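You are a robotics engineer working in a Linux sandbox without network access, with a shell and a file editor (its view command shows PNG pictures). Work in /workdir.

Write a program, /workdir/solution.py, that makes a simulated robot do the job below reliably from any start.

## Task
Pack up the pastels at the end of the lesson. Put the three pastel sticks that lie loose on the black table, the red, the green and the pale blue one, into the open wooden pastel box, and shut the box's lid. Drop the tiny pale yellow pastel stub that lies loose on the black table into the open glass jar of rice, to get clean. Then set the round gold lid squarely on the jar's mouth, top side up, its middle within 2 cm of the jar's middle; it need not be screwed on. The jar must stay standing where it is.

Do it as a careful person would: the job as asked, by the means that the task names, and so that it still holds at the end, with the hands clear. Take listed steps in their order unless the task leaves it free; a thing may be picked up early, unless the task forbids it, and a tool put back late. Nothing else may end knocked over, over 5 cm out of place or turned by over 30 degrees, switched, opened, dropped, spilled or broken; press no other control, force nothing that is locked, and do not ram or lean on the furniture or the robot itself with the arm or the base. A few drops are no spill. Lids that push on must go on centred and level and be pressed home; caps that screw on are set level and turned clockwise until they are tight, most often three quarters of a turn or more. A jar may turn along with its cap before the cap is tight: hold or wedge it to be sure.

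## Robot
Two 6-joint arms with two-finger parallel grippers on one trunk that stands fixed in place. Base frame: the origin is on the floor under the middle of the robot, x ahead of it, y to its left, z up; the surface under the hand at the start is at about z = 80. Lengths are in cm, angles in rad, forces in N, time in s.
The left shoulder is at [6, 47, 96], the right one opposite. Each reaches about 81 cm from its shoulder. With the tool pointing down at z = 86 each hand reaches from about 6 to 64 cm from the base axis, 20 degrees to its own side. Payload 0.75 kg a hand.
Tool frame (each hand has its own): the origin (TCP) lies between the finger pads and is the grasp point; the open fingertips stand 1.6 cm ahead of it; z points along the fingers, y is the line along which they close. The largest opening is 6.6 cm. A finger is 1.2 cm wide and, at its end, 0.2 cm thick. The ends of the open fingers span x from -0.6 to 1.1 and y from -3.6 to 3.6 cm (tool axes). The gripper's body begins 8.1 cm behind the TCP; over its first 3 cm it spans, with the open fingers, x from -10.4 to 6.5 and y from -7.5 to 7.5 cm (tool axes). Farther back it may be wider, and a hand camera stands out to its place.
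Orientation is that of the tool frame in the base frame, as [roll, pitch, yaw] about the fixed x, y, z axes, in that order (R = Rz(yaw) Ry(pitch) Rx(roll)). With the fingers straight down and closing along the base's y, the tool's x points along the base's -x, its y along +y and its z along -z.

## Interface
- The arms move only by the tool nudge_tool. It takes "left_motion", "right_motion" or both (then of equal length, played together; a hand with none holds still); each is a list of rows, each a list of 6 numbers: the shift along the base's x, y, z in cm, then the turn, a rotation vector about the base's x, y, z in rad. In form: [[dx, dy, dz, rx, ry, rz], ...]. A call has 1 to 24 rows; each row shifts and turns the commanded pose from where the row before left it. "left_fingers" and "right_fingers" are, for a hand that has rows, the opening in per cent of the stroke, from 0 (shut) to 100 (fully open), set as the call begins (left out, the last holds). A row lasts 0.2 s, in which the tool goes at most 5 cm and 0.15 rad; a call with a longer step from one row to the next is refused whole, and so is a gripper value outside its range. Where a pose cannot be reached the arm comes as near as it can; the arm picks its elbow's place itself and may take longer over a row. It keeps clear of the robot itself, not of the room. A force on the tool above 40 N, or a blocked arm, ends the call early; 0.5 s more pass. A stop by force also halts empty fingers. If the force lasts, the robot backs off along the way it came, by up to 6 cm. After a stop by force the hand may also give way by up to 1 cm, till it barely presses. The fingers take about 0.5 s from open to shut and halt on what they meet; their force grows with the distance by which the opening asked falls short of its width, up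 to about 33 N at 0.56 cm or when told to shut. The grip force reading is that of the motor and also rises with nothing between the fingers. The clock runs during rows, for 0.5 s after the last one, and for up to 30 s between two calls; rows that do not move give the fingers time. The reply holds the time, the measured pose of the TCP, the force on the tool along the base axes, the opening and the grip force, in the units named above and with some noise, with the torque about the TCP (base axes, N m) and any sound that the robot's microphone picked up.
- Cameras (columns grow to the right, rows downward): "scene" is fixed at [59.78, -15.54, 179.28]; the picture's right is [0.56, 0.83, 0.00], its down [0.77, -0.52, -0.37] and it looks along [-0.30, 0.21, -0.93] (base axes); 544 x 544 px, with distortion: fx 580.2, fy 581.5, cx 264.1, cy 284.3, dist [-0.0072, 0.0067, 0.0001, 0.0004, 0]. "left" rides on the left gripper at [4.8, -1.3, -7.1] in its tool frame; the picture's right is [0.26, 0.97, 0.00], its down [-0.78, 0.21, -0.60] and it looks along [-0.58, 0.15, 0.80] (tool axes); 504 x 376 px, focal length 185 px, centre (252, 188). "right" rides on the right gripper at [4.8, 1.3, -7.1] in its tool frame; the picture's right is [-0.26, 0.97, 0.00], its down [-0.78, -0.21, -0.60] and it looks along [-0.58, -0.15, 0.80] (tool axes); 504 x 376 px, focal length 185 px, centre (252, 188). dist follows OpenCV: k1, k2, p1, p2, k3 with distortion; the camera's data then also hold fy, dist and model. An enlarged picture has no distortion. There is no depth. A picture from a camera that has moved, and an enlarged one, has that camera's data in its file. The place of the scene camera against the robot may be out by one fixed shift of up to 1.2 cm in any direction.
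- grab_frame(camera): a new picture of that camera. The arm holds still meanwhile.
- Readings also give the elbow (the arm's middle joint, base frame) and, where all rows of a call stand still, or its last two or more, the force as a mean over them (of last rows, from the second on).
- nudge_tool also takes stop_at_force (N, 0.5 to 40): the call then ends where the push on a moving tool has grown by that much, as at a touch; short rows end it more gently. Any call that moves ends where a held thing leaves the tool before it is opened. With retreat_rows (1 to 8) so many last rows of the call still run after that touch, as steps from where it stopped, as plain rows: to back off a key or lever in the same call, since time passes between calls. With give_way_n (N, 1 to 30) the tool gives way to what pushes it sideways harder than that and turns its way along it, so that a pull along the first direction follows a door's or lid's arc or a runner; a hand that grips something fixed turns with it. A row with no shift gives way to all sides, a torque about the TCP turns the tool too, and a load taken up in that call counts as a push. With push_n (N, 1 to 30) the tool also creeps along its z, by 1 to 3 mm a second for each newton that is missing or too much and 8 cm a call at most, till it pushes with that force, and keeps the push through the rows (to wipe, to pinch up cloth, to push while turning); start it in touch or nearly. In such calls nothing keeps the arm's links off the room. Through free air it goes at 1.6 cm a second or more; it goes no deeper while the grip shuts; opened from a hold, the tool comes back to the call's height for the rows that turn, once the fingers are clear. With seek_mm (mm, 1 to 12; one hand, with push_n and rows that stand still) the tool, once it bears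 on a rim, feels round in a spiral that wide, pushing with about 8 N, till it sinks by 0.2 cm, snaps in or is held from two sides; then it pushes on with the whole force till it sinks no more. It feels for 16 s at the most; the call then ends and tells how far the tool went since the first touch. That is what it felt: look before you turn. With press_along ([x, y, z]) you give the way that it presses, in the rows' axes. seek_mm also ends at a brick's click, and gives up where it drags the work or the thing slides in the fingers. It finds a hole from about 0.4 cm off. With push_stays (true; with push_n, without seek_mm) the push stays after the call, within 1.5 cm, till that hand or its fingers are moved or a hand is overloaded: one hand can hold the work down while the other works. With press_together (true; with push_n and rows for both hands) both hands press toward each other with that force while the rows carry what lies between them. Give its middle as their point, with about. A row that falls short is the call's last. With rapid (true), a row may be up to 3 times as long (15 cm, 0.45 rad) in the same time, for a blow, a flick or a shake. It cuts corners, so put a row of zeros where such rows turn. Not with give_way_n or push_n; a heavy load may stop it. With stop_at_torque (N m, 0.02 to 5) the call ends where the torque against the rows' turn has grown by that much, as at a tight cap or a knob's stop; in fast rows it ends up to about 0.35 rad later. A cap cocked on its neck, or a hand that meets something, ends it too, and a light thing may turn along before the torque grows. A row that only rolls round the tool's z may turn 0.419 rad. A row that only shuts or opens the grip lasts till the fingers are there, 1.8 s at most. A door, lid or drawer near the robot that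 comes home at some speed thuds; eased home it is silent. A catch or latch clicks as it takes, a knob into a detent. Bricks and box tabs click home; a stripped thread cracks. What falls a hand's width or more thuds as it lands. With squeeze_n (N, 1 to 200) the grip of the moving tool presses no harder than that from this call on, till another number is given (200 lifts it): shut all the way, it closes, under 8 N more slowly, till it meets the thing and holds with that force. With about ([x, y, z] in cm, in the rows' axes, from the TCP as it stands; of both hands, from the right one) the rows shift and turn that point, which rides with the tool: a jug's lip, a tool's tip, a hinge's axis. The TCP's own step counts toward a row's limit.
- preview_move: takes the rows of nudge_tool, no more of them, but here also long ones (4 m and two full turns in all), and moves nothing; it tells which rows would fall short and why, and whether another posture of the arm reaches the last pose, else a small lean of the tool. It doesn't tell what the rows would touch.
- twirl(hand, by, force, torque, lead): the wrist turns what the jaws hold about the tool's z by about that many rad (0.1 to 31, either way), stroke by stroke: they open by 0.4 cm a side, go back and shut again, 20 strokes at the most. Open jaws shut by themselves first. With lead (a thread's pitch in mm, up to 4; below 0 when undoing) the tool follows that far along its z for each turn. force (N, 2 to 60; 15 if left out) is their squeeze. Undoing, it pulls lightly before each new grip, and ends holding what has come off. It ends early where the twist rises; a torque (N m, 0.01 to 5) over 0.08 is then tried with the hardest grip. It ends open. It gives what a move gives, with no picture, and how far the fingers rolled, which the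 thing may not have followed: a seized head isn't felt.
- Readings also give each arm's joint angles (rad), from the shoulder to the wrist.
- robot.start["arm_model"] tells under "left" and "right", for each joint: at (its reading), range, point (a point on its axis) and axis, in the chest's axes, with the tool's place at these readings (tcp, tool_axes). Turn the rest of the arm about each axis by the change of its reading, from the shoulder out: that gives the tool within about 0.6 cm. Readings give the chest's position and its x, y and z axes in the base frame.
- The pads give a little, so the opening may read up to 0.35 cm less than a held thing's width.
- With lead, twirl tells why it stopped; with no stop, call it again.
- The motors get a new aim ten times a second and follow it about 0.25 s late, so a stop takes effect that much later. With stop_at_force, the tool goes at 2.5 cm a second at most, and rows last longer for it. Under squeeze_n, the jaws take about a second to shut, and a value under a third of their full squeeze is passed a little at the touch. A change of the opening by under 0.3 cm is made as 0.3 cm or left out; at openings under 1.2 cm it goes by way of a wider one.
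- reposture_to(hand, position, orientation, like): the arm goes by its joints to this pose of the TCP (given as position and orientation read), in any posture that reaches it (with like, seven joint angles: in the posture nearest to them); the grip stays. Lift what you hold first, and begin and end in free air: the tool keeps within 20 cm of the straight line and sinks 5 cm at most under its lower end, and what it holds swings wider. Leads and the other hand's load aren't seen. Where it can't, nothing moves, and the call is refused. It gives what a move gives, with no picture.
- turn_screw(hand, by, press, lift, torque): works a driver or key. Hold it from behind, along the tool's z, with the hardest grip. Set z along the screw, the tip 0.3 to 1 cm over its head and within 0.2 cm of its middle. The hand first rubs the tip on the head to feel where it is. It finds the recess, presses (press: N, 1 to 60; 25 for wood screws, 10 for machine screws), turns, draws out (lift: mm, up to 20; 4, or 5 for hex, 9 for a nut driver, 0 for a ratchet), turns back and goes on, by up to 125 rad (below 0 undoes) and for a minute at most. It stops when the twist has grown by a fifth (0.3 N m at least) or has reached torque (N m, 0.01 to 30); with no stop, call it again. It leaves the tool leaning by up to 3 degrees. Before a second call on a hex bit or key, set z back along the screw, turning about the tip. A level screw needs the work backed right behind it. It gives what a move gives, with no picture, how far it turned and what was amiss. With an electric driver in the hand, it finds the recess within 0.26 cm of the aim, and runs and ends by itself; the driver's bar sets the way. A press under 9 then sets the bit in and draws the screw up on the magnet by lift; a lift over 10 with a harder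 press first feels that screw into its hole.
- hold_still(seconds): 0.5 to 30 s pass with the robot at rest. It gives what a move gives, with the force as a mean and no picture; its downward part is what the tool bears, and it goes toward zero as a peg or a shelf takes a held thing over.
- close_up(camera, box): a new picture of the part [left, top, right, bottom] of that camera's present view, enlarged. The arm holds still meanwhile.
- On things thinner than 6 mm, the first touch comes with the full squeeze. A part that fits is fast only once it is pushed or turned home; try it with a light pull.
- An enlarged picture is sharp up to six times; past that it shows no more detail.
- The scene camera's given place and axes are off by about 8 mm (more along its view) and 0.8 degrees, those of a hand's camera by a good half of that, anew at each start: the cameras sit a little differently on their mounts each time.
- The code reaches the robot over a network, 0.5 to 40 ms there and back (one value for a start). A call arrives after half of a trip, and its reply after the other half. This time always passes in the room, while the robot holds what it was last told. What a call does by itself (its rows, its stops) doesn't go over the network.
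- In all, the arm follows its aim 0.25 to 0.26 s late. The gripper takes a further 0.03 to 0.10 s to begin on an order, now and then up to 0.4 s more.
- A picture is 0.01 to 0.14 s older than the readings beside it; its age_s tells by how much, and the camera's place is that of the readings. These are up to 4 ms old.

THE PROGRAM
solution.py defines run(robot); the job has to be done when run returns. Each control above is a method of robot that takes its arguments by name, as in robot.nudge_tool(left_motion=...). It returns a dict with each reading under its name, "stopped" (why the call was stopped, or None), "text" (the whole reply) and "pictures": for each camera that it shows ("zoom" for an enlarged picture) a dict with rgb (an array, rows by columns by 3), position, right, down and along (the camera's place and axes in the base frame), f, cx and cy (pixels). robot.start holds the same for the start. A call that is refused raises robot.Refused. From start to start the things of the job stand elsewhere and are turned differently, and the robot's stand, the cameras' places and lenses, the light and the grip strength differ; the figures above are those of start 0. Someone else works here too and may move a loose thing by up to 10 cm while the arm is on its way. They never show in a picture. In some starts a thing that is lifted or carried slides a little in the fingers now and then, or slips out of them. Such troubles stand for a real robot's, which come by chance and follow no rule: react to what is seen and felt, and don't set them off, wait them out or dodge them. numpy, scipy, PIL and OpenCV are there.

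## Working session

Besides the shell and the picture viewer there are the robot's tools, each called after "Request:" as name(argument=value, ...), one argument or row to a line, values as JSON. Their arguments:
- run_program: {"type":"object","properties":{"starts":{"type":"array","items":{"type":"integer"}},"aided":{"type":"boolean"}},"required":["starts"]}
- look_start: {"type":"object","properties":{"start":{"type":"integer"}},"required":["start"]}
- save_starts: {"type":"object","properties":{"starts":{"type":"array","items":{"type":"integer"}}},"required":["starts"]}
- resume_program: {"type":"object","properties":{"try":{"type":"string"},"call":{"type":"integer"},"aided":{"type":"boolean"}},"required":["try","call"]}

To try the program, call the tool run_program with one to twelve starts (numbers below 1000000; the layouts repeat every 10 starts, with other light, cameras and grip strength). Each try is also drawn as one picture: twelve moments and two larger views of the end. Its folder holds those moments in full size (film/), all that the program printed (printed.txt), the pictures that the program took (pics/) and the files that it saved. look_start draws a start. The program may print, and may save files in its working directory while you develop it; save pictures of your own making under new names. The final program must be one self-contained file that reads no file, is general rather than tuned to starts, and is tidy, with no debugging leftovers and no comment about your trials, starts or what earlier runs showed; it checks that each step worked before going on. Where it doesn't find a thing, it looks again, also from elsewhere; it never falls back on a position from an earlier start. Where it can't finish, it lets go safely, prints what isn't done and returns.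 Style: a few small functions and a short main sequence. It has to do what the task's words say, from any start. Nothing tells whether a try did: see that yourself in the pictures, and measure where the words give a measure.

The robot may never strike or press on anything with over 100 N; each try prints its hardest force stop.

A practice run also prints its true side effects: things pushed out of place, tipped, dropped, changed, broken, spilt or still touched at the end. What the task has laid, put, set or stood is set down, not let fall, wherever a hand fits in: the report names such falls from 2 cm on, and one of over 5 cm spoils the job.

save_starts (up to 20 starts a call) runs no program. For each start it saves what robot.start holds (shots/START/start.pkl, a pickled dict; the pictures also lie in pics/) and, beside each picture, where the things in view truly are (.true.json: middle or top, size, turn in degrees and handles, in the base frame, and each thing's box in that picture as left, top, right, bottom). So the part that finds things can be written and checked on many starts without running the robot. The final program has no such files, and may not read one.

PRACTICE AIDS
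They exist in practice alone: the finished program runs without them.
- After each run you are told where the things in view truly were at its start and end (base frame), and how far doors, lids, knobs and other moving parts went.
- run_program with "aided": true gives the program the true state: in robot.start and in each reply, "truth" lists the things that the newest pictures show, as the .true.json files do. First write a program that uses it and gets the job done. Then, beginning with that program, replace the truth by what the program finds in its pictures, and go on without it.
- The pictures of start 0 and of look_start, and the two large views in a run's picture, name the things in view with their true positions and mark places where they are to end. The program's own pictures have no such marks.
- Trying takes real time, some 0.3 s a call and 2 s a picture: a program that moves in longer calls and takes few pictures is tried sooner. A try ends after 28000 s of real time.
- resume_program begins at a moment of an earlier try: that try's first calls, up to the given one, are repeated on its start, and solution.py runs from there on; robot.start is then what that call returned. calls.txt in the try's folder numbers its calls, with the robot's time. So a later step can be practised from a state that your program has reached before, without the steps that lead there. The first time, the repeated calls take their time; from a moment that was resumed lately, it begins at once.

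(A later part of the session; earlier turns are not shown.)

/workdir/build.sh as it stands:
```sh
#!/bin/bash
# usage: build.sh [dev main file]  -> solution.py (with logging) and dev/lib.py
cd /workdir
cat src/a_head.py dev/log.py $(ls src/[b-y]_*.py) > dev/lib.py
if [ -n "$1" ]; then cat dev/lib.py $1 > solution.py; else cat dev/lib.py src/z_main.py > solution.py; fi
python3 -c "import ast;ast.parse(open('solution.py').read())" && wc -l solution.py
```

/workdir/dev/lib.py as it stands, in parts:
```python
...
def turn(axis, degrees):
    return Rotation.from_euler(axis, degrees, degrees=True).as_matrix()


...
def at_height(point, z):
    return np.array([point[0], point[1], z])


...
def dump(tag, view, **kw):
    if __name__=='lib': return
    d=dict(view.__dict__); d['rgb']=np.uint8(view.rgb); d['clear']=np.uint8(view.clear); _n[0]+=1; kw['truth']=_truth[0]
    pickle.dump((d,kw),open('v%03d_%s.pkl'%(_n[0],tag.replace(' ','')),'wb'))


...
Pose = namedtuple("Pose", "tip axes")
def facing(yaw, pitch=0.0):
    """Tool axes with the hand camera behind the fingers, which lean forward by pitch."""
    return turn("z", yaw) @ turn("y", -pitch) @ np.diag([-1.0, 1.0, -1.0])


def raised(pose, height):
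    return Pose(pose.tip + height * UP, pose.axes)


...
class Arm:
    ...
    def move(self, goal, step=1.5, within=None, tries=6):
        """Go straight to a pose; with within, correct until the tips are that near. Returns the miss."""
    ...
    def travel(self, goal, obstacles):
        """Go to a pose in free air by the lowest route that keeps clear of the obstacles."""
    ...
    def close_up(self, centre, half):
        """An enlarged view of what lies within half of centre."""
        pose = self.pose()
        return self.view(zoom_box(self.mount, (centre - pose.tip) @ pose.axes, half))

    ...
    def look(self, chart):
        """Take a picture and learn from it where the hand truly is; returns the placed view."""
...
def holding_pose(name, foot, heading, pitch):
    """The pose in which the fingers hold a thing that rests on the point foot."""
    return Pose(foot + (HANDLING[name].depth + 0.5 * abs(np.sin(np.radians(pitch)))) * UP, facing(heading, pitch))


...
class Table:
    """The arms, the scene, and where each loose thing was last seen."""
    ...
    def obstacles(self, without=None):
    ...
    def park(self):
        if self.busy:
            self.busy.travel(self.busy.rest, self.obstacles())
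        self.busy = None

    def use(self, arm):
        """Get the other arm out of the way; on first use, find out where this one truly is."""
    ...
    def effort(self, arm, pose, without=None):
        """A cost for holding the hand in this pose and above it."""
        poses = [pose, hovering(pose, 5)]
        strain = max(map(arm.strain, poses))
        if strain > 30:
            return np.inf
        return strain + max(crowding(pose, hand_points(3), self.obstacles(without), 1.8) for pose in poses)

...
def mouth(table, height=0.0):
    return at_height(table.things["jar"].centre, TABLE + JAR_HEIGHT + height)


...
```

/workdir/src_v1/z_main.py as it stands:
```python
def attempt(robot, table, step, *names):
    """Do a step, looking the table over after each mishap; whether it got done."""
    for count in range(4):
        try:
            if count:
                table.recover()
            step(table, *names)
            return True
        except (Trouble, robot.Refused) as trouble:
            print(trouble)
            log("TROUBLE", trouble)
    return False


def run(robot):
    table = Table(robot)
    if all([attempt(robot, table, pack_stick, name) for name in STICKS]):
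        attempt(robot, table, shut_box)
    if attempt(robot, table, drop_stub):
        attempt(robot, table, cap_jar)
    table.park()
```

View /workdir/pics/m.png

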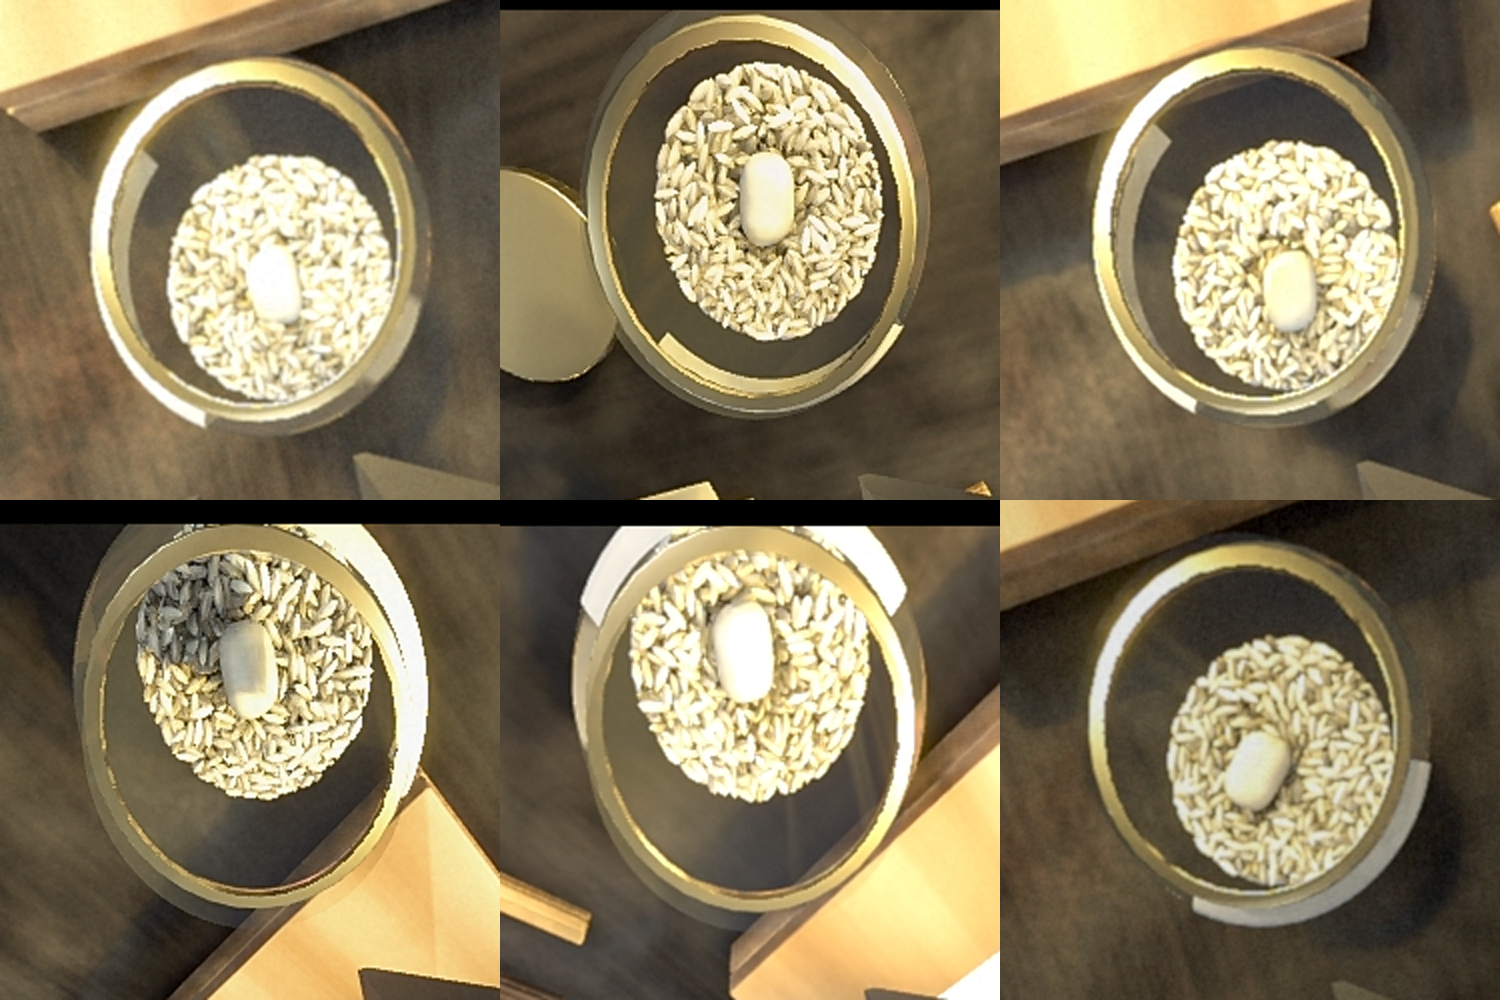

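```bash
cd /workdir && cat > dev/m4.py <<'EOF'


def run(robot):
    table = Table(robot)
    arm = table.use(table.arms['right'])
    lid = table.things['lid']
    arm.travel(Pose(at_height(lid.centre + [-6, -2, 0], 85), facing(200)), table.obstacles()); arm.look(table.chart)
    arm.travel(Pose(at_height(lid.centre + [0, 0, 0], 86), facing(270, -10)), table.obstacles()); arm.look(table.chart)
    for heading, pitch in ((270, -15), (300, 0), (330, 15), (330, 25), (180, -15), (90, 0)):
        first = True
        for h, dx, dy in ((1.5, 0, 0), (5, 0, 0), (1.5, 3, 0), (1.5, 1.5, 2), (1.0, 0, 0)):
            pose = holding_pose('lid', mouth(table, h) + turn('z', heading) @ [dx, dy, 0], heading, pitch)
            if table.effort(arm, pose, 'jar') > 12:
                continue
            try:
                if first:
                    arm.travel(raised(pose, 2), table.obstacles()); arm.look(table.chart); first = False
                arm.move(pose)
            except Trouble as t:
                print(t); continue
            dump('ring', arm.close_up(table.things['jar'].centre, 6), jar=table.things['jar'].centre, key=(heading, pitch, h, dx, dy), box=table.box.__dict__, pose=tuple(arm.pose()))
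        arm.move(raised(arm.pose(), 3))
    table.park()
EOF
./build.sh dev/m4.py
```

```text
1263 solution.py
```

Request:
run_program(
  starts=[33,39],
  aided=true,
)

```text
start 33: the program ran to its end; ended at 113 s after 117 calls; force stops 0; side effects: none; picture: runs/017_start33/film.png
truly, at the start (base frame, cm): scarlet pastel middle [36.3, 29.7, 80.6], turned -8.0 degrees; wooden pastel box middle [40.0, 12.0, 81.1], turned -90.0 degrees; leaf green pastel middle [38.1, 41.7, 80.6], turned -157.0 degrees; sky blue pastel middle [26.8, 13.7, 80.7], turned 53.0 degrees; pastel box lid middle [51.9, 12.0, 90.5], turned to 104.0 degrees (shut 0.0, open 104.0); butter pastel stub middle [27.3, -28.2, 80.7], turned -123.0 degrees; rice jar middle [33.2, -7.2, 86.4], turned -100.0 degrees; jar lid middle [40.0, -21.0, 80.7], turned -90.0 degrees; lemon pastel middle [35.7, 19.4, 81.5], turned 3.0 degrees; white pastel middle [36.0, 22.9, 81.5], turned -1.0 degrees; gold pastel middle [36.3, 15.5, 81.4], turned 2.0 degrees; ochre pastel middle [36.0, 12.1, 81.5], turned -1.0 degrees; rose pastel middle [35.8, 1.1, 81.4], turned 1.0 degrees; cobalt pastel middle [43.8, 19.2, 81.4], turned 2.0 degrees; crimson pastel middle [36.0, 4.8, 81.4], turned 0.0 degrees; turquoise pastel middle [44.1, 15.6, 81.4], turned -2.0 degrees
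truly, at the end (base frame, cm): scarlet pastel middle [36.3, 29.7, 80.6], turned -8.0 degrees; wooden pastel box middle [40.0, 12.0, 81.1], turned -90.0 degrees; leaf green pastel middle [38.1, 41.7, 80.6], turned -157.0 degrees; sky blue pastel middle [26.8, 13.7, 80.7], turned 53.0 degrees; pastel box lid middle [51.9, 12.0, 90.5], turned to 104.0 degrees (shut 0.0, open 104.0); butter pastel stub middle [27.3, -28.2, 80.7], turned -123.0 degrees; rice jar middle [33.2, -7.2, 86.4], turned -100.0 degrees; jar lid middle [40.0, -21.0, 80.7], turned -90.0 degrees; white pastel middle [36.0, 22.9, 81.5], turned -1.0 degrees; lemon pastel middle [35.7, 19.4, 81.5], turned 3.0 degrees; gold pastel middle [36.3, 15.5, 81.4], turned 2.0 degrees; cream pastel middle [53.8, -37.4, 80.7], turned -52.0 degrees; cobalt pastel middle [43.8, 19.2, 81.4], turned 2.0 degrees; ochre pastel middle [36.0, 12.1, 81.5], turned -1.0 degrees; turquoise pastel middle [44.1, 15.6, 81.4], turned -2.0 degrees
truly, parts that move: pastel box lid turns from 0 (shut) to 104 (open) degrees: 104 at the start, 104 to 104 on the way, 104 at the end

start 39: the program ran to its end; ended at 114 s after 117 calls; force stops 0; side effects: none; picture: runs/017_start39/film.png
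truly, at the start (base frame, cm): scarlet pastel middle [33.7, 29.9, 80.6], turned -41.0 degrees; wooden pastel box middle [40.0, 12.0, 81.1], turned -90.0 degrees; leaf green pastel middle [48.7, 37.9, 80.6], turned -101.0 degrees; sky blue pastel middle [24.5, 22.9, 80.7], turned 55.0 degrees; pastel box lid middle [51.9, 12.0, 90.5], turned to 104.0 degrees (shut 0.0, open 104.0); butter pastel stub middle [28.2, -23.3, 80.7], turned -111.0 degrees; rice jar middle [34.0, -11.2, 86.4], turned -132.0 degrees; jar lid middle [40.0, -21.0, 80.7], turned -90.0 degrees; lemon pastel middle [35.7, 19.4, 81.5], turned 3.0 degrees; white pastel middle [36.0, 22.9, 81.5], turned -1.0 degrees; gold pastel middle [36.3, 15.5, 81.4], turned 2.0 degrees; rose pastel middle [35.8, 1.1, 81.4], turned 1.0 degrees; ochre pastel middle [36.1, 12.1, 81.5], turned -1.0 degrees; crimson pastel middle [36.0, 4.8, 81.4], turned 0.0 degrees; cobalt pastel middle [43.8, 19.2, 81.4], turned 2.0 degrees; turquoise pastel middle [44.1, 15.6, 81.4], turned -2.0 degrees
truly, at the end (base frame, cm): scarlet pastel middle [33.7, 29.9, 80.6], turned -41.0 degrees; wooden pastel box middle [40.0, 12.0, 81.1], turned -90.0 degrees; leaf green pastel middle [48.7, 37.9, 80.6], turned -101.0 degrees; sky blue pastel middle [24.5, 22.9, 80.7], turned 55.0 degrees; pastel box lid middle [51.9, 12.0, 90.5], turned to 104.0 degrees (shut 0.0, open 104.0); butter pastel stub middle [28.2, -23.3, 80.7], turned -111.0 degrees; rice jar middle [34.0, -11.2, 86.4], turned -132.0 degrees; jar lid middle [40.0, -21.0, 80.7], turned -90.0 degrees; white pastel middle [36.0, 22.9, 81.5], turned -1.0 degrees; lemon pastel middle [35.7, 19.4, 81.5], turned 3.0 degrees; gold pastel middle [36.3, 15.5, 81.4],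 turned 2.0 degrees; cream pastel middle [53.8, -37.4, 80.7], turned -52.0 degrees; cobalt pastel middle [43.8, 19.2, 81.4], turned 2.0 degrees; ochre pastel middle [36.1, 12.1, 81.5], turned -1.0 degrees; turquoise pastel middle [44.1, 15.6, 81.4], turned -2.0 degrees
truly, parts that move: pastel box lid turns from 0 (shut) to 104 (open) degrees: 104 at the start, 104 to 104 on the way, 104 at the end
```

```bash
cd /workdir && cat build.sh && wc -l src/*.py && cat src/a_head.py src/b_view.py
```

```text
#!/bin/bash
# usage: build.sh [dev main file]  -> solution.py (with logging) and dev/lib.py
cd /workdir
cat src/a_head.py dev/log.py $(ls src/[b-y]_*.py) > dev/lib.py
if [ -n "$1" ]; then cat dev/lib.py $1 > solution.py; else cat dev/lib.py src/z_main.py > solution.py; fi
python3 -c "import ast;ast.parse(open('solution.py').read())" && wc -l solution.py
   51 src/a_head.py
   79 src/b_view.py
   95 src/c_box.py
  117 src/d_map.py
  337 src/e_arm.py
   37 src/f_scene.py
  131 src/g_find.py
  204 src/h_job.py
  168 src/i_steps.py
   21 src/z_main.py
 1240 total
"""Pack up the pastels: sticks into their box, box shut, stub into the rice, lid on the jar.

The scene camera maps the table. Each hand learns where it truly is by matching its own
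pictures to that map, so all places below are in the map's frame (cm).
"""
import copy
import itertools
from collections import namedtuple

import cv2
import numpy as np
from scipy.optimize import least_squares
from scipy.spatial.transform import Rotation

TABLE = 80.0
UP = np.array([0.0, 0.0, 1.0])
CELL = 0.08

BOX_HALF = np.array([8.5, 13.5])
BOX_HEIGHT, BOX_WALL, BOX_FLOOR = 2.2, 0.7, 0.8
BAR_HALF, BAR_HEIGHT = 0.27, 1.6
RIB_HALF, RIB_HEIGHT = 0.6, 1.25
SLOT_PITCH, SLOT_ROW = 3.657, 4.0
HINGE = np.array([8.7, 0.0, BOX_HEIGHT])
COVER_LENGTH, COVER_THICKNESS = 17.2, 1.6
PASTEL_RADIUS = 0.68
JAR_RADIUS, JAR_HEIGHT, RICE_HEIGHT = 3.6, 12.8, 2.5
RING_RADII, RING_HEIGHT = (2.7, 3.05), 11.35
LID_RADIUS, LID_HEIGHT, LID_SEAT = 3.05, 1.5, 0.85


class Trouble(Exception):
    """A step did not work out."""


def turn(axis, degrees):
    return Rotation.from_euler(axis, degrees, degrees=True).as_matrix()


def rotation_between(start, end):
    return Rotation.from_matrix(end @ start.T).as_rotvec()


def lattice(*axes):
    return np.stack(np.meshgrid(*axes, indexing="ij"), -1)


def at_height(point, z):
    return np.array([point[0], point[1], z])


# ---------------------------------------------------------------- pictures

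class View:
    """A picture and the place and axes of the camera that took it."""

    def __init__(self, picture, place=None, axes=None):
        self.rgb = np.asarray(picture["rgb"], np.float32)
        self.focal = np.array([picture["f"], picture.get("fy", picture["f"])])
        self.centre = np.array([picture["cx"], picture["cy"]])
        given = np.transpose([picture["right"], picture["down"], picture["along"]])
        self.place = np.array(picture["position"], float) if place is None else place
        self.axes = Rotation.from_matrix(given).as_matrix() if axes is None else axes
        self.clear = np.ones(self.rgb.shape[:2], np.float32)

    def moved(self, place, axes):
        other = copy.copy(self)
        other.place, other.axes = place, axes
        return other

    def pixels(self, points):
        local = (points - self.place) @ self.axes
        return local[..., :2] / np.maximum(local[..., 2:], 1e-3) * self.focal + self.centre

    def points(self, pixels, z):
        rays = np.insert((pixels - self.centre) / self.focal, 2, 1.0, axis=-1) @ self.axes.T
        return self.place + rays * ((z - self.place[2]) / rays[..., 2])[..., None]

    def ground(self, z, cell=CELL):
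        """A level grid over what the middle of the picture shows."""
        middle = self.points(np.array(self.rgb.shape[1::-1]) / 2, z)
        return patch(middle, min(24, 250 * np.linalg.norm(middle - self.place) / self.focal[0] * 1.5), cell)

    def sample(self, points, image=None):
        """The picture's values at a 2-D array of points, and which of them are in clear view."""
        pixels = np.clip(self.pixels(points) - 0.5, -9, 9999).astype(np.float32)
        seen = cv2.remap(self.clear, pixels, None, cv2.INTER_LINEAR) > 0.99
        image = self.rgb if image is None else image
        return cv2.remap(image, pixels, None, cv2.INTER_LINEAR), seen


def patch(centre, half, cell):
    """A level square grid of points around centre."""
    steps = np.arange(-half, half, cell)
    return np.insert(lattice(steps, steps), 2, 0.0, axis=-1) + centre


def blur(image, sigma):
    return cv2.GaussianBlur(image, (0, 0), sigma)


def edge_support(view, curves, sigma, signed):
    """For each candidate (a set of curves), how well its curves lie on edges, from 0 to 1.

    If signed, only edges count that are brighter to the left of the curve.
    """
    smooth = blur(np.log(view.rgb + 10), sigma) * sigma / 8
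    flat = curves.reshape(len(curves), -1, 3)
    (gx, seen), (gy, _) = (view.sample(flat, cv2.Sobel(smooth, -1, *d)) for d in ((1, 0), (0, 1)))
    way = np.gradient(view.pixels(curves), axis=2).reshape(len(curves), -1, 2)
    way /= np.linalg.norm(way, axis=-1, keepdims=True) + 1e-9
    across = gx * way[..., 1:] - gy * way[..., :1]
    across = np.linalg.norm(np.maximum(across, 0) if signed else across, axis=-1)
    along = np.linalg.norm(gx * way[..., :1] + gy * way[..., 1:], axis=-1)
    strength = across / (across + 0.06)
    support = strength * across ** 2 / (across ** 2 + 4 * along ** 2 + 1e-5)
    return (support * seen).sum(1) / np.maximum(seen.sum(1), 0.6 * seen.shape[1])


def fit_edges(views, outline, guess, span, steps, signed=False, coarse=2.5):
    """Search, coarse to fine, for the parameters that lay outline(parameters) on edges."""
    best, span = np.array(guess, float), np.array(span, float)
    for sigma in np.geomspace(coarse, 1, 4):
        tries = best + span * lattice(*[np.linspace(-1, 1, steps)] * len(best)).reshape(-1, len(best))
        curves = outline(tries)
        support = np.mean([edge_support(view, curves, sigma, signed) for view in views], axis=0)
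        best, span, steps = tries[support.argmax()], span * 2.6 / (steps - 1), 7
    return best, support.max()
```

```bash
cd /workdir && cat src/c_box.py src/d_map.py
```

```text
# ---------------------------------------------------------------- the box

class Box:
    """The pastel box: its x runs from the front wall to the hinge, its origin is on the table."""

    def __init__(self, x, y, yaw):
        self.origin, self.yaw, self.axes = np.array([x, y, TABLE]), yaw, turn("z", yaw)
        self.opening, self.empty = 104.0, []

    def to_world(self, local):
        return self.origin + np.asarray(local) @ self.axes.T

    def to_local(self, points):
        return (points - self.origin) @ self.axes

    def slot_floor(self, slot):
        return self.to_world([slot[0] * SLOT_ROW, slot[1] * SLOT_PITCH, BOX_FLOOR])

    def cover_point(self, opening, reach, side, out):
        """The point that far from the hinge, to the left, and out from the cover's inner side."""
        return self.to_world(HINGE + np.asarray([-reach, side, out]).T @ turn("y", opening).T)

    def relief(self, points):
        """Height of the surface at these places, and where that height is well known."""
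        x, y = np.moveaxis(self.to_local(points)[..., :2], -1, 0)
        inside = (abs(x) < BOX_HALF[0]) & (abs(y) < BOX_HALF[1])
        under_cover = (x > BOX_HALF[0]) & (x < BOX_HALF[0] + 12) & (abs(y) < BOX_HALF[1] + 5)
        if self.opening < 60:
            return TABLE + inside * (BOX_HEIGHT + COVER_THICKNESS), ~inside & ~under_cover
        wall = (abs(x) > BOX_HALF[0] - BOX_WALL) | (abs(y) > BOX_HALF[1] - BOX_WALL)
        column, row = np.round(y / SLOT_PITCH), np.sign(x)
        rib = (abs(y - column * SLOT_PITCH) > SLOT_PITCH / 2 - RIB_HALF) & (abs(y) < 3 * SLOT_PITCH)
        empty = np.zeros_like(inside)
        for slot in self.empty:
            empty |= (row == slot[0]) & (column == slot[1])
        height = np.select([~inside, wall, abs(x) < BAR_HALF, rib, empty],
                           [0, BOX_HEIGHT, BAR_HEIGHT, RIB_HEIGHT, BOX_FLOOR], BOX_FLOOR + PASTEL_RADIUS)
        return TABLE + height, ~under_cover


def rough_box(view):
    """Find the bright frame and middle bar of the box in a view of the whole table."""
    cell = 0.25
    ground = patch([42.0, 0.0, TABLE + BOX_HEIGHT], 50, cell)
    red = view.sample(ground)[0][..., 0]
    ridges = cv2.morphologyEx(np.log(red + 20), cv2.MORPH_TOPHAT, np.ones((9, 9)))
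    ridges = blur(np.clip(ridges, 0, 0.7), 1.0)
    x, y = BOX_HALF - BOX_WALL / 2
    bars = [[(a, -y), (a, y)] for a in (-x, 0, x)] + [[(-x, b), (x, b)] for b in (-y, y)]
    best = (0, None)
    for yaw in np.arange(-45, 45, 1.5):
        score = 1.0
        for ends in np.array(bars) @ turn("z", yaw)[:2, :2].T / cell + 70:
            line = cv2.line(np.zeros((141, 141), np.float32), *np.int32(ends[:, ::-1].round()), 1)
            score = score * cv2.filter2D(ridges, -1, line / line.sum())
        if score.max() > best[0]:
            best = (score.max(), Box(*ground.reshape(-1, 3)[score.argmax(), :2], yaw))
    return best[1]


def box_outline(box, camera):
    """The edges, in the box's axes, that have its bright wood to their left."""
    eye, inner, lines = box.to_local(camera), BOX_HALF - BOX_WALL, []

    def add(axis, at, facing, foot, top, start, end):
        in_sight = (eye[axis] - at) * facing > 0
        line = np.zeros((7, 3)) + [0, 0, foot if in_sight else top]
        line[:, axis], line[:, 1 - axis] = at, np.linspace(start, end, 7)
        lines.append(line[::int(facing * (-1) ** axis * np.sign(end - start))])

    add(0, -BOX_HALF[0], -1, 0, BOX_HEIGHT, -12, 12)
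    for s in (-1, 1):
        add(0, s * inner[0], -s, BOX_FLOOR, BOX_HEIGHT, -12, 12)
        add(0, s * BAR_HALF, s, BOX_FLOOR, BAR_HEIGHT, -12, 12)
        add(1, s * BOX_HALF[1], s, 0, BOX_HEIGHT, -7.5, 7.5)
        add(1, s * inner[1], -s, BOX_FLOOR, BOX_HEIGHT, -7, 7)
        for row, k in itertools.product((-1, 1), range(-3, 3)):
            add(1, (k + 0.5) * SLOT_PITCH + s * RIB_HALF, s, RIB_HEIGHT, RIB_HEIGHT, row * 1.2, row * 6.8)
    return np.array(lines)


def fit_box(view, rough):
    """The box's exact place in an enlarged view, how large it shows, and the fit's quality."""
    edges = box_outline(rough, view.place)

    def outline(tries):
        axes = Rotation.from_euler("z", tries[:, 2], degrees=True).as_matrix()
        turned = np.einsum("nij,cpj->ncpi", axes * tries[:, 3, None, None], edges)
        return turned + np.insert(tries[:, :2], 2, TABLE, axis=1)[:, None, None]

    (x, y, yaw, scale), support = fit_edges([view], outline, [*rough.origin[:2], rough.yaw, 1],
                                            [0.7, 0.7, 1.6, 0.036], 9, signed=True)
    return Box(x, y, yaw), scale, support


# ---------------------------------------------------------------- the map

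def texture(view, ground, usable):
    """Fine pattern of the surface at the ground points, free of lighting, and where it is seen."""
    grey, seen = view.sample(ground, blur(np.log(view.rgb.mean(2) + 12), 0.6))
    weight = np.float32(seen & usable)

    def mean(image, sigma):
        return blur(image * weight, sigma) / (blur(weight, sigma) + 1e-4)

    pattern = mean(grey, 1) - mean(grey, 7)
    return pattern / np.sqrt(mean(pattern ** 2, 7) + 1e-4) * weight, weight


def surface(box, camera, flat):
    """Lift a level grid onto the table and the box; also tell which points the camera can see."""
    ground = flat.copy()
    ground[..., 2], usable = box.relief(flat)
    slope = (camera - ground) / (camera[2] - ground[..., 2:])
    for rise in (0.25, 0.6, 1.2, 2.1):
        usable &= box.relief(ground + rise * slope)[0] < ground[..., 2] + rise
    return ground, usable


def shifted(view, step):
    """The view with its camera moved by step[:3] and turned by step[3:]."""
    return view.moved(view.place + step[:3], Rotation.from_rotvec(step[3:]).as_matrix() @ view.axes)


class Map:
    """The pattern of the table's grain and of the box, against which a hand camera is placed."""

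    def __init__(self, box, views):
        self.box = box
        self.corner = box.origin - [45, 70, 0]
        self.pattern = np.zeros((int(80 / CELL), int(140 / CELL)), np.float32)
        self.count = np.zeros_like(self.pattern)
        for view in views:
            window, flat = self.window(view.points(np.array(view.rgb.shape[:2]) / 2, TABLE), 26)
            pattern, weight = texture(view, *surface(box, view.place, flat))
            self.pattern[window] += pattern
            self.count[window] += weight
        self.pattern /= np.maximum(self.count, 1)

    def window(self, centre, half):
        low, high = (np.clip(np.int32((centre + s * half - self.corner)[:2] / CELL), 0, self.pattern.shape)
                     for s in (-1, 1))
        cells = lattice(np.arange(low[0], high[0]), np.arange(low[1], high[1]))
        return np.s_[low[0]:high[0], low[1]:high[1]], self.corner + np.insert(cells * CELL, 2, 0, axis=-1)

    def overlay(self, view):
        """Ground points near the camera, their pattern in the view and on the map, and their weight."""
        window, flat = self.window(view.place + 6 * view.axes[:, 2], 15)
        ground, usable = surface(self.box, view.place, flat)
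        steep = np.linalg.norm(ground - view.place, axis=-1) < 2.6 * (view.place[2] - TABLE)
        pattern, weight = texture(view, ground, usable & steep)
        return ground, pattern, self.pattern[window], weight * (self.count[window] > 0)

    def match_blocks(self, view, reach, doubt):
        """Move the camera by matching blocks of the pattern, each within reach of its place."""
        ground, pattern, known, weight = self.overlay(view)
        size, reach, points, targets = 44, int(reach / CELL), [], []
        known = np.pad(known, reach)
        for i, j in itertools.product(*(range(0, n - size, size // 2) for n in pattern.shape)):
            block = np.s_[i:i + size, j:j + size]
            if weight[block].mean() > 0.5:
                around = known[i:i + size + 2 * reach, j:j + size + 2 * reach]
                _, score, _, where = cv2.minMaxLoc(cv2.matchTemplate(around, pattern[block], cv2.TM_CCOEFF_NORMED))
                if score > 0.45:
                    points.append(np.average(ground[block].reshape(-1, 3), 0, weight[block].ravel()))
                    targets.append(points[-1][:2] + (np.array(where[::-1]) - reach) * CELL)
        if len(points) < 6:
            return view
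        points, targets = np.array(points), np.array(targets)
        pixels = view.pixels(points)

        def misfit(step):
            off = shifted(view, step).points(pixels, points[:, 2])[:, :2] - targets
            return np.r_[off.ravel(), 0.15 * step / doubt]

        step = np.r_[np.median(targets - points[:, :2], 0), 0, 0, 0, 0]
        for tolerance in (0.5, 0.15):
            step = least_squares(misfit, step, loss="cauchy", f_scale=tolerance).x
        return shifted(view, step)

    def align(self, view, sigma, prior, doubt):
        """One least-squares step that lays the view's pattern on the map; also how well they agree."""
        ground, pattern, known, weight = self.overlay(view)
        pattern, known = blur(pattern * weight, sigma), blur(known * weight, sigma)
        agreement = 2 * blur(pattern * known, 12) / (blur(pattern ** 2 + known ** 2, 12) + 1e-4)
        use = cv2.erode(weight, np.ones((3, 3))) > 0
        slope = np.stack(np.gradient((pattern + known) / 2, CELL), -1)[use]
        rays = ground[use] - view.place
        slope = np.c_[slope, -(slope * rays[:, :2]).sum(1) / rays[:, 2]]
        jacobian = np.c_[slope, np.cross(rays, slope)]
        weighted = jacobian.T * np.clip(agreement[use], 0, 1) ** 3 / 100
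        back = np.r_[prior.place - view.place, rotation_between(view.axes, prior.axes)]
        step = np.linalg.solve(weighted @ jacobian + np.diag(doubt ** -2),
                               weighted @ (pattern - known)[use] + back / doubt ** 2)
        return shifted(view, step), (agreement[use] > 0.6).sum() * CELL ** 2

    def place(self, view, first):
        """The view moved to where its camera truly is, or None."""
        prior, best = view, (50, None)
        for wide in (True,) if first else (False, True):
            view, doubt = prior, np.repeat([3.0, 0.08] if first else [0.5, 0.01], 3)
            for reach in (4.8, 1.2) if wide else (1.6,):
                view = self.match_blocks(view, reach, doubt)
            for sigma in (2.5, 1.5, 1.0, 1.0, 1.0):
                view, area = self.align(view, sigma, prior, doubt)
            view.dbg = area
            best = max(best, (area, view), key=lambda option: option[0])
            if area > 80:
                break
        return best[1]
```

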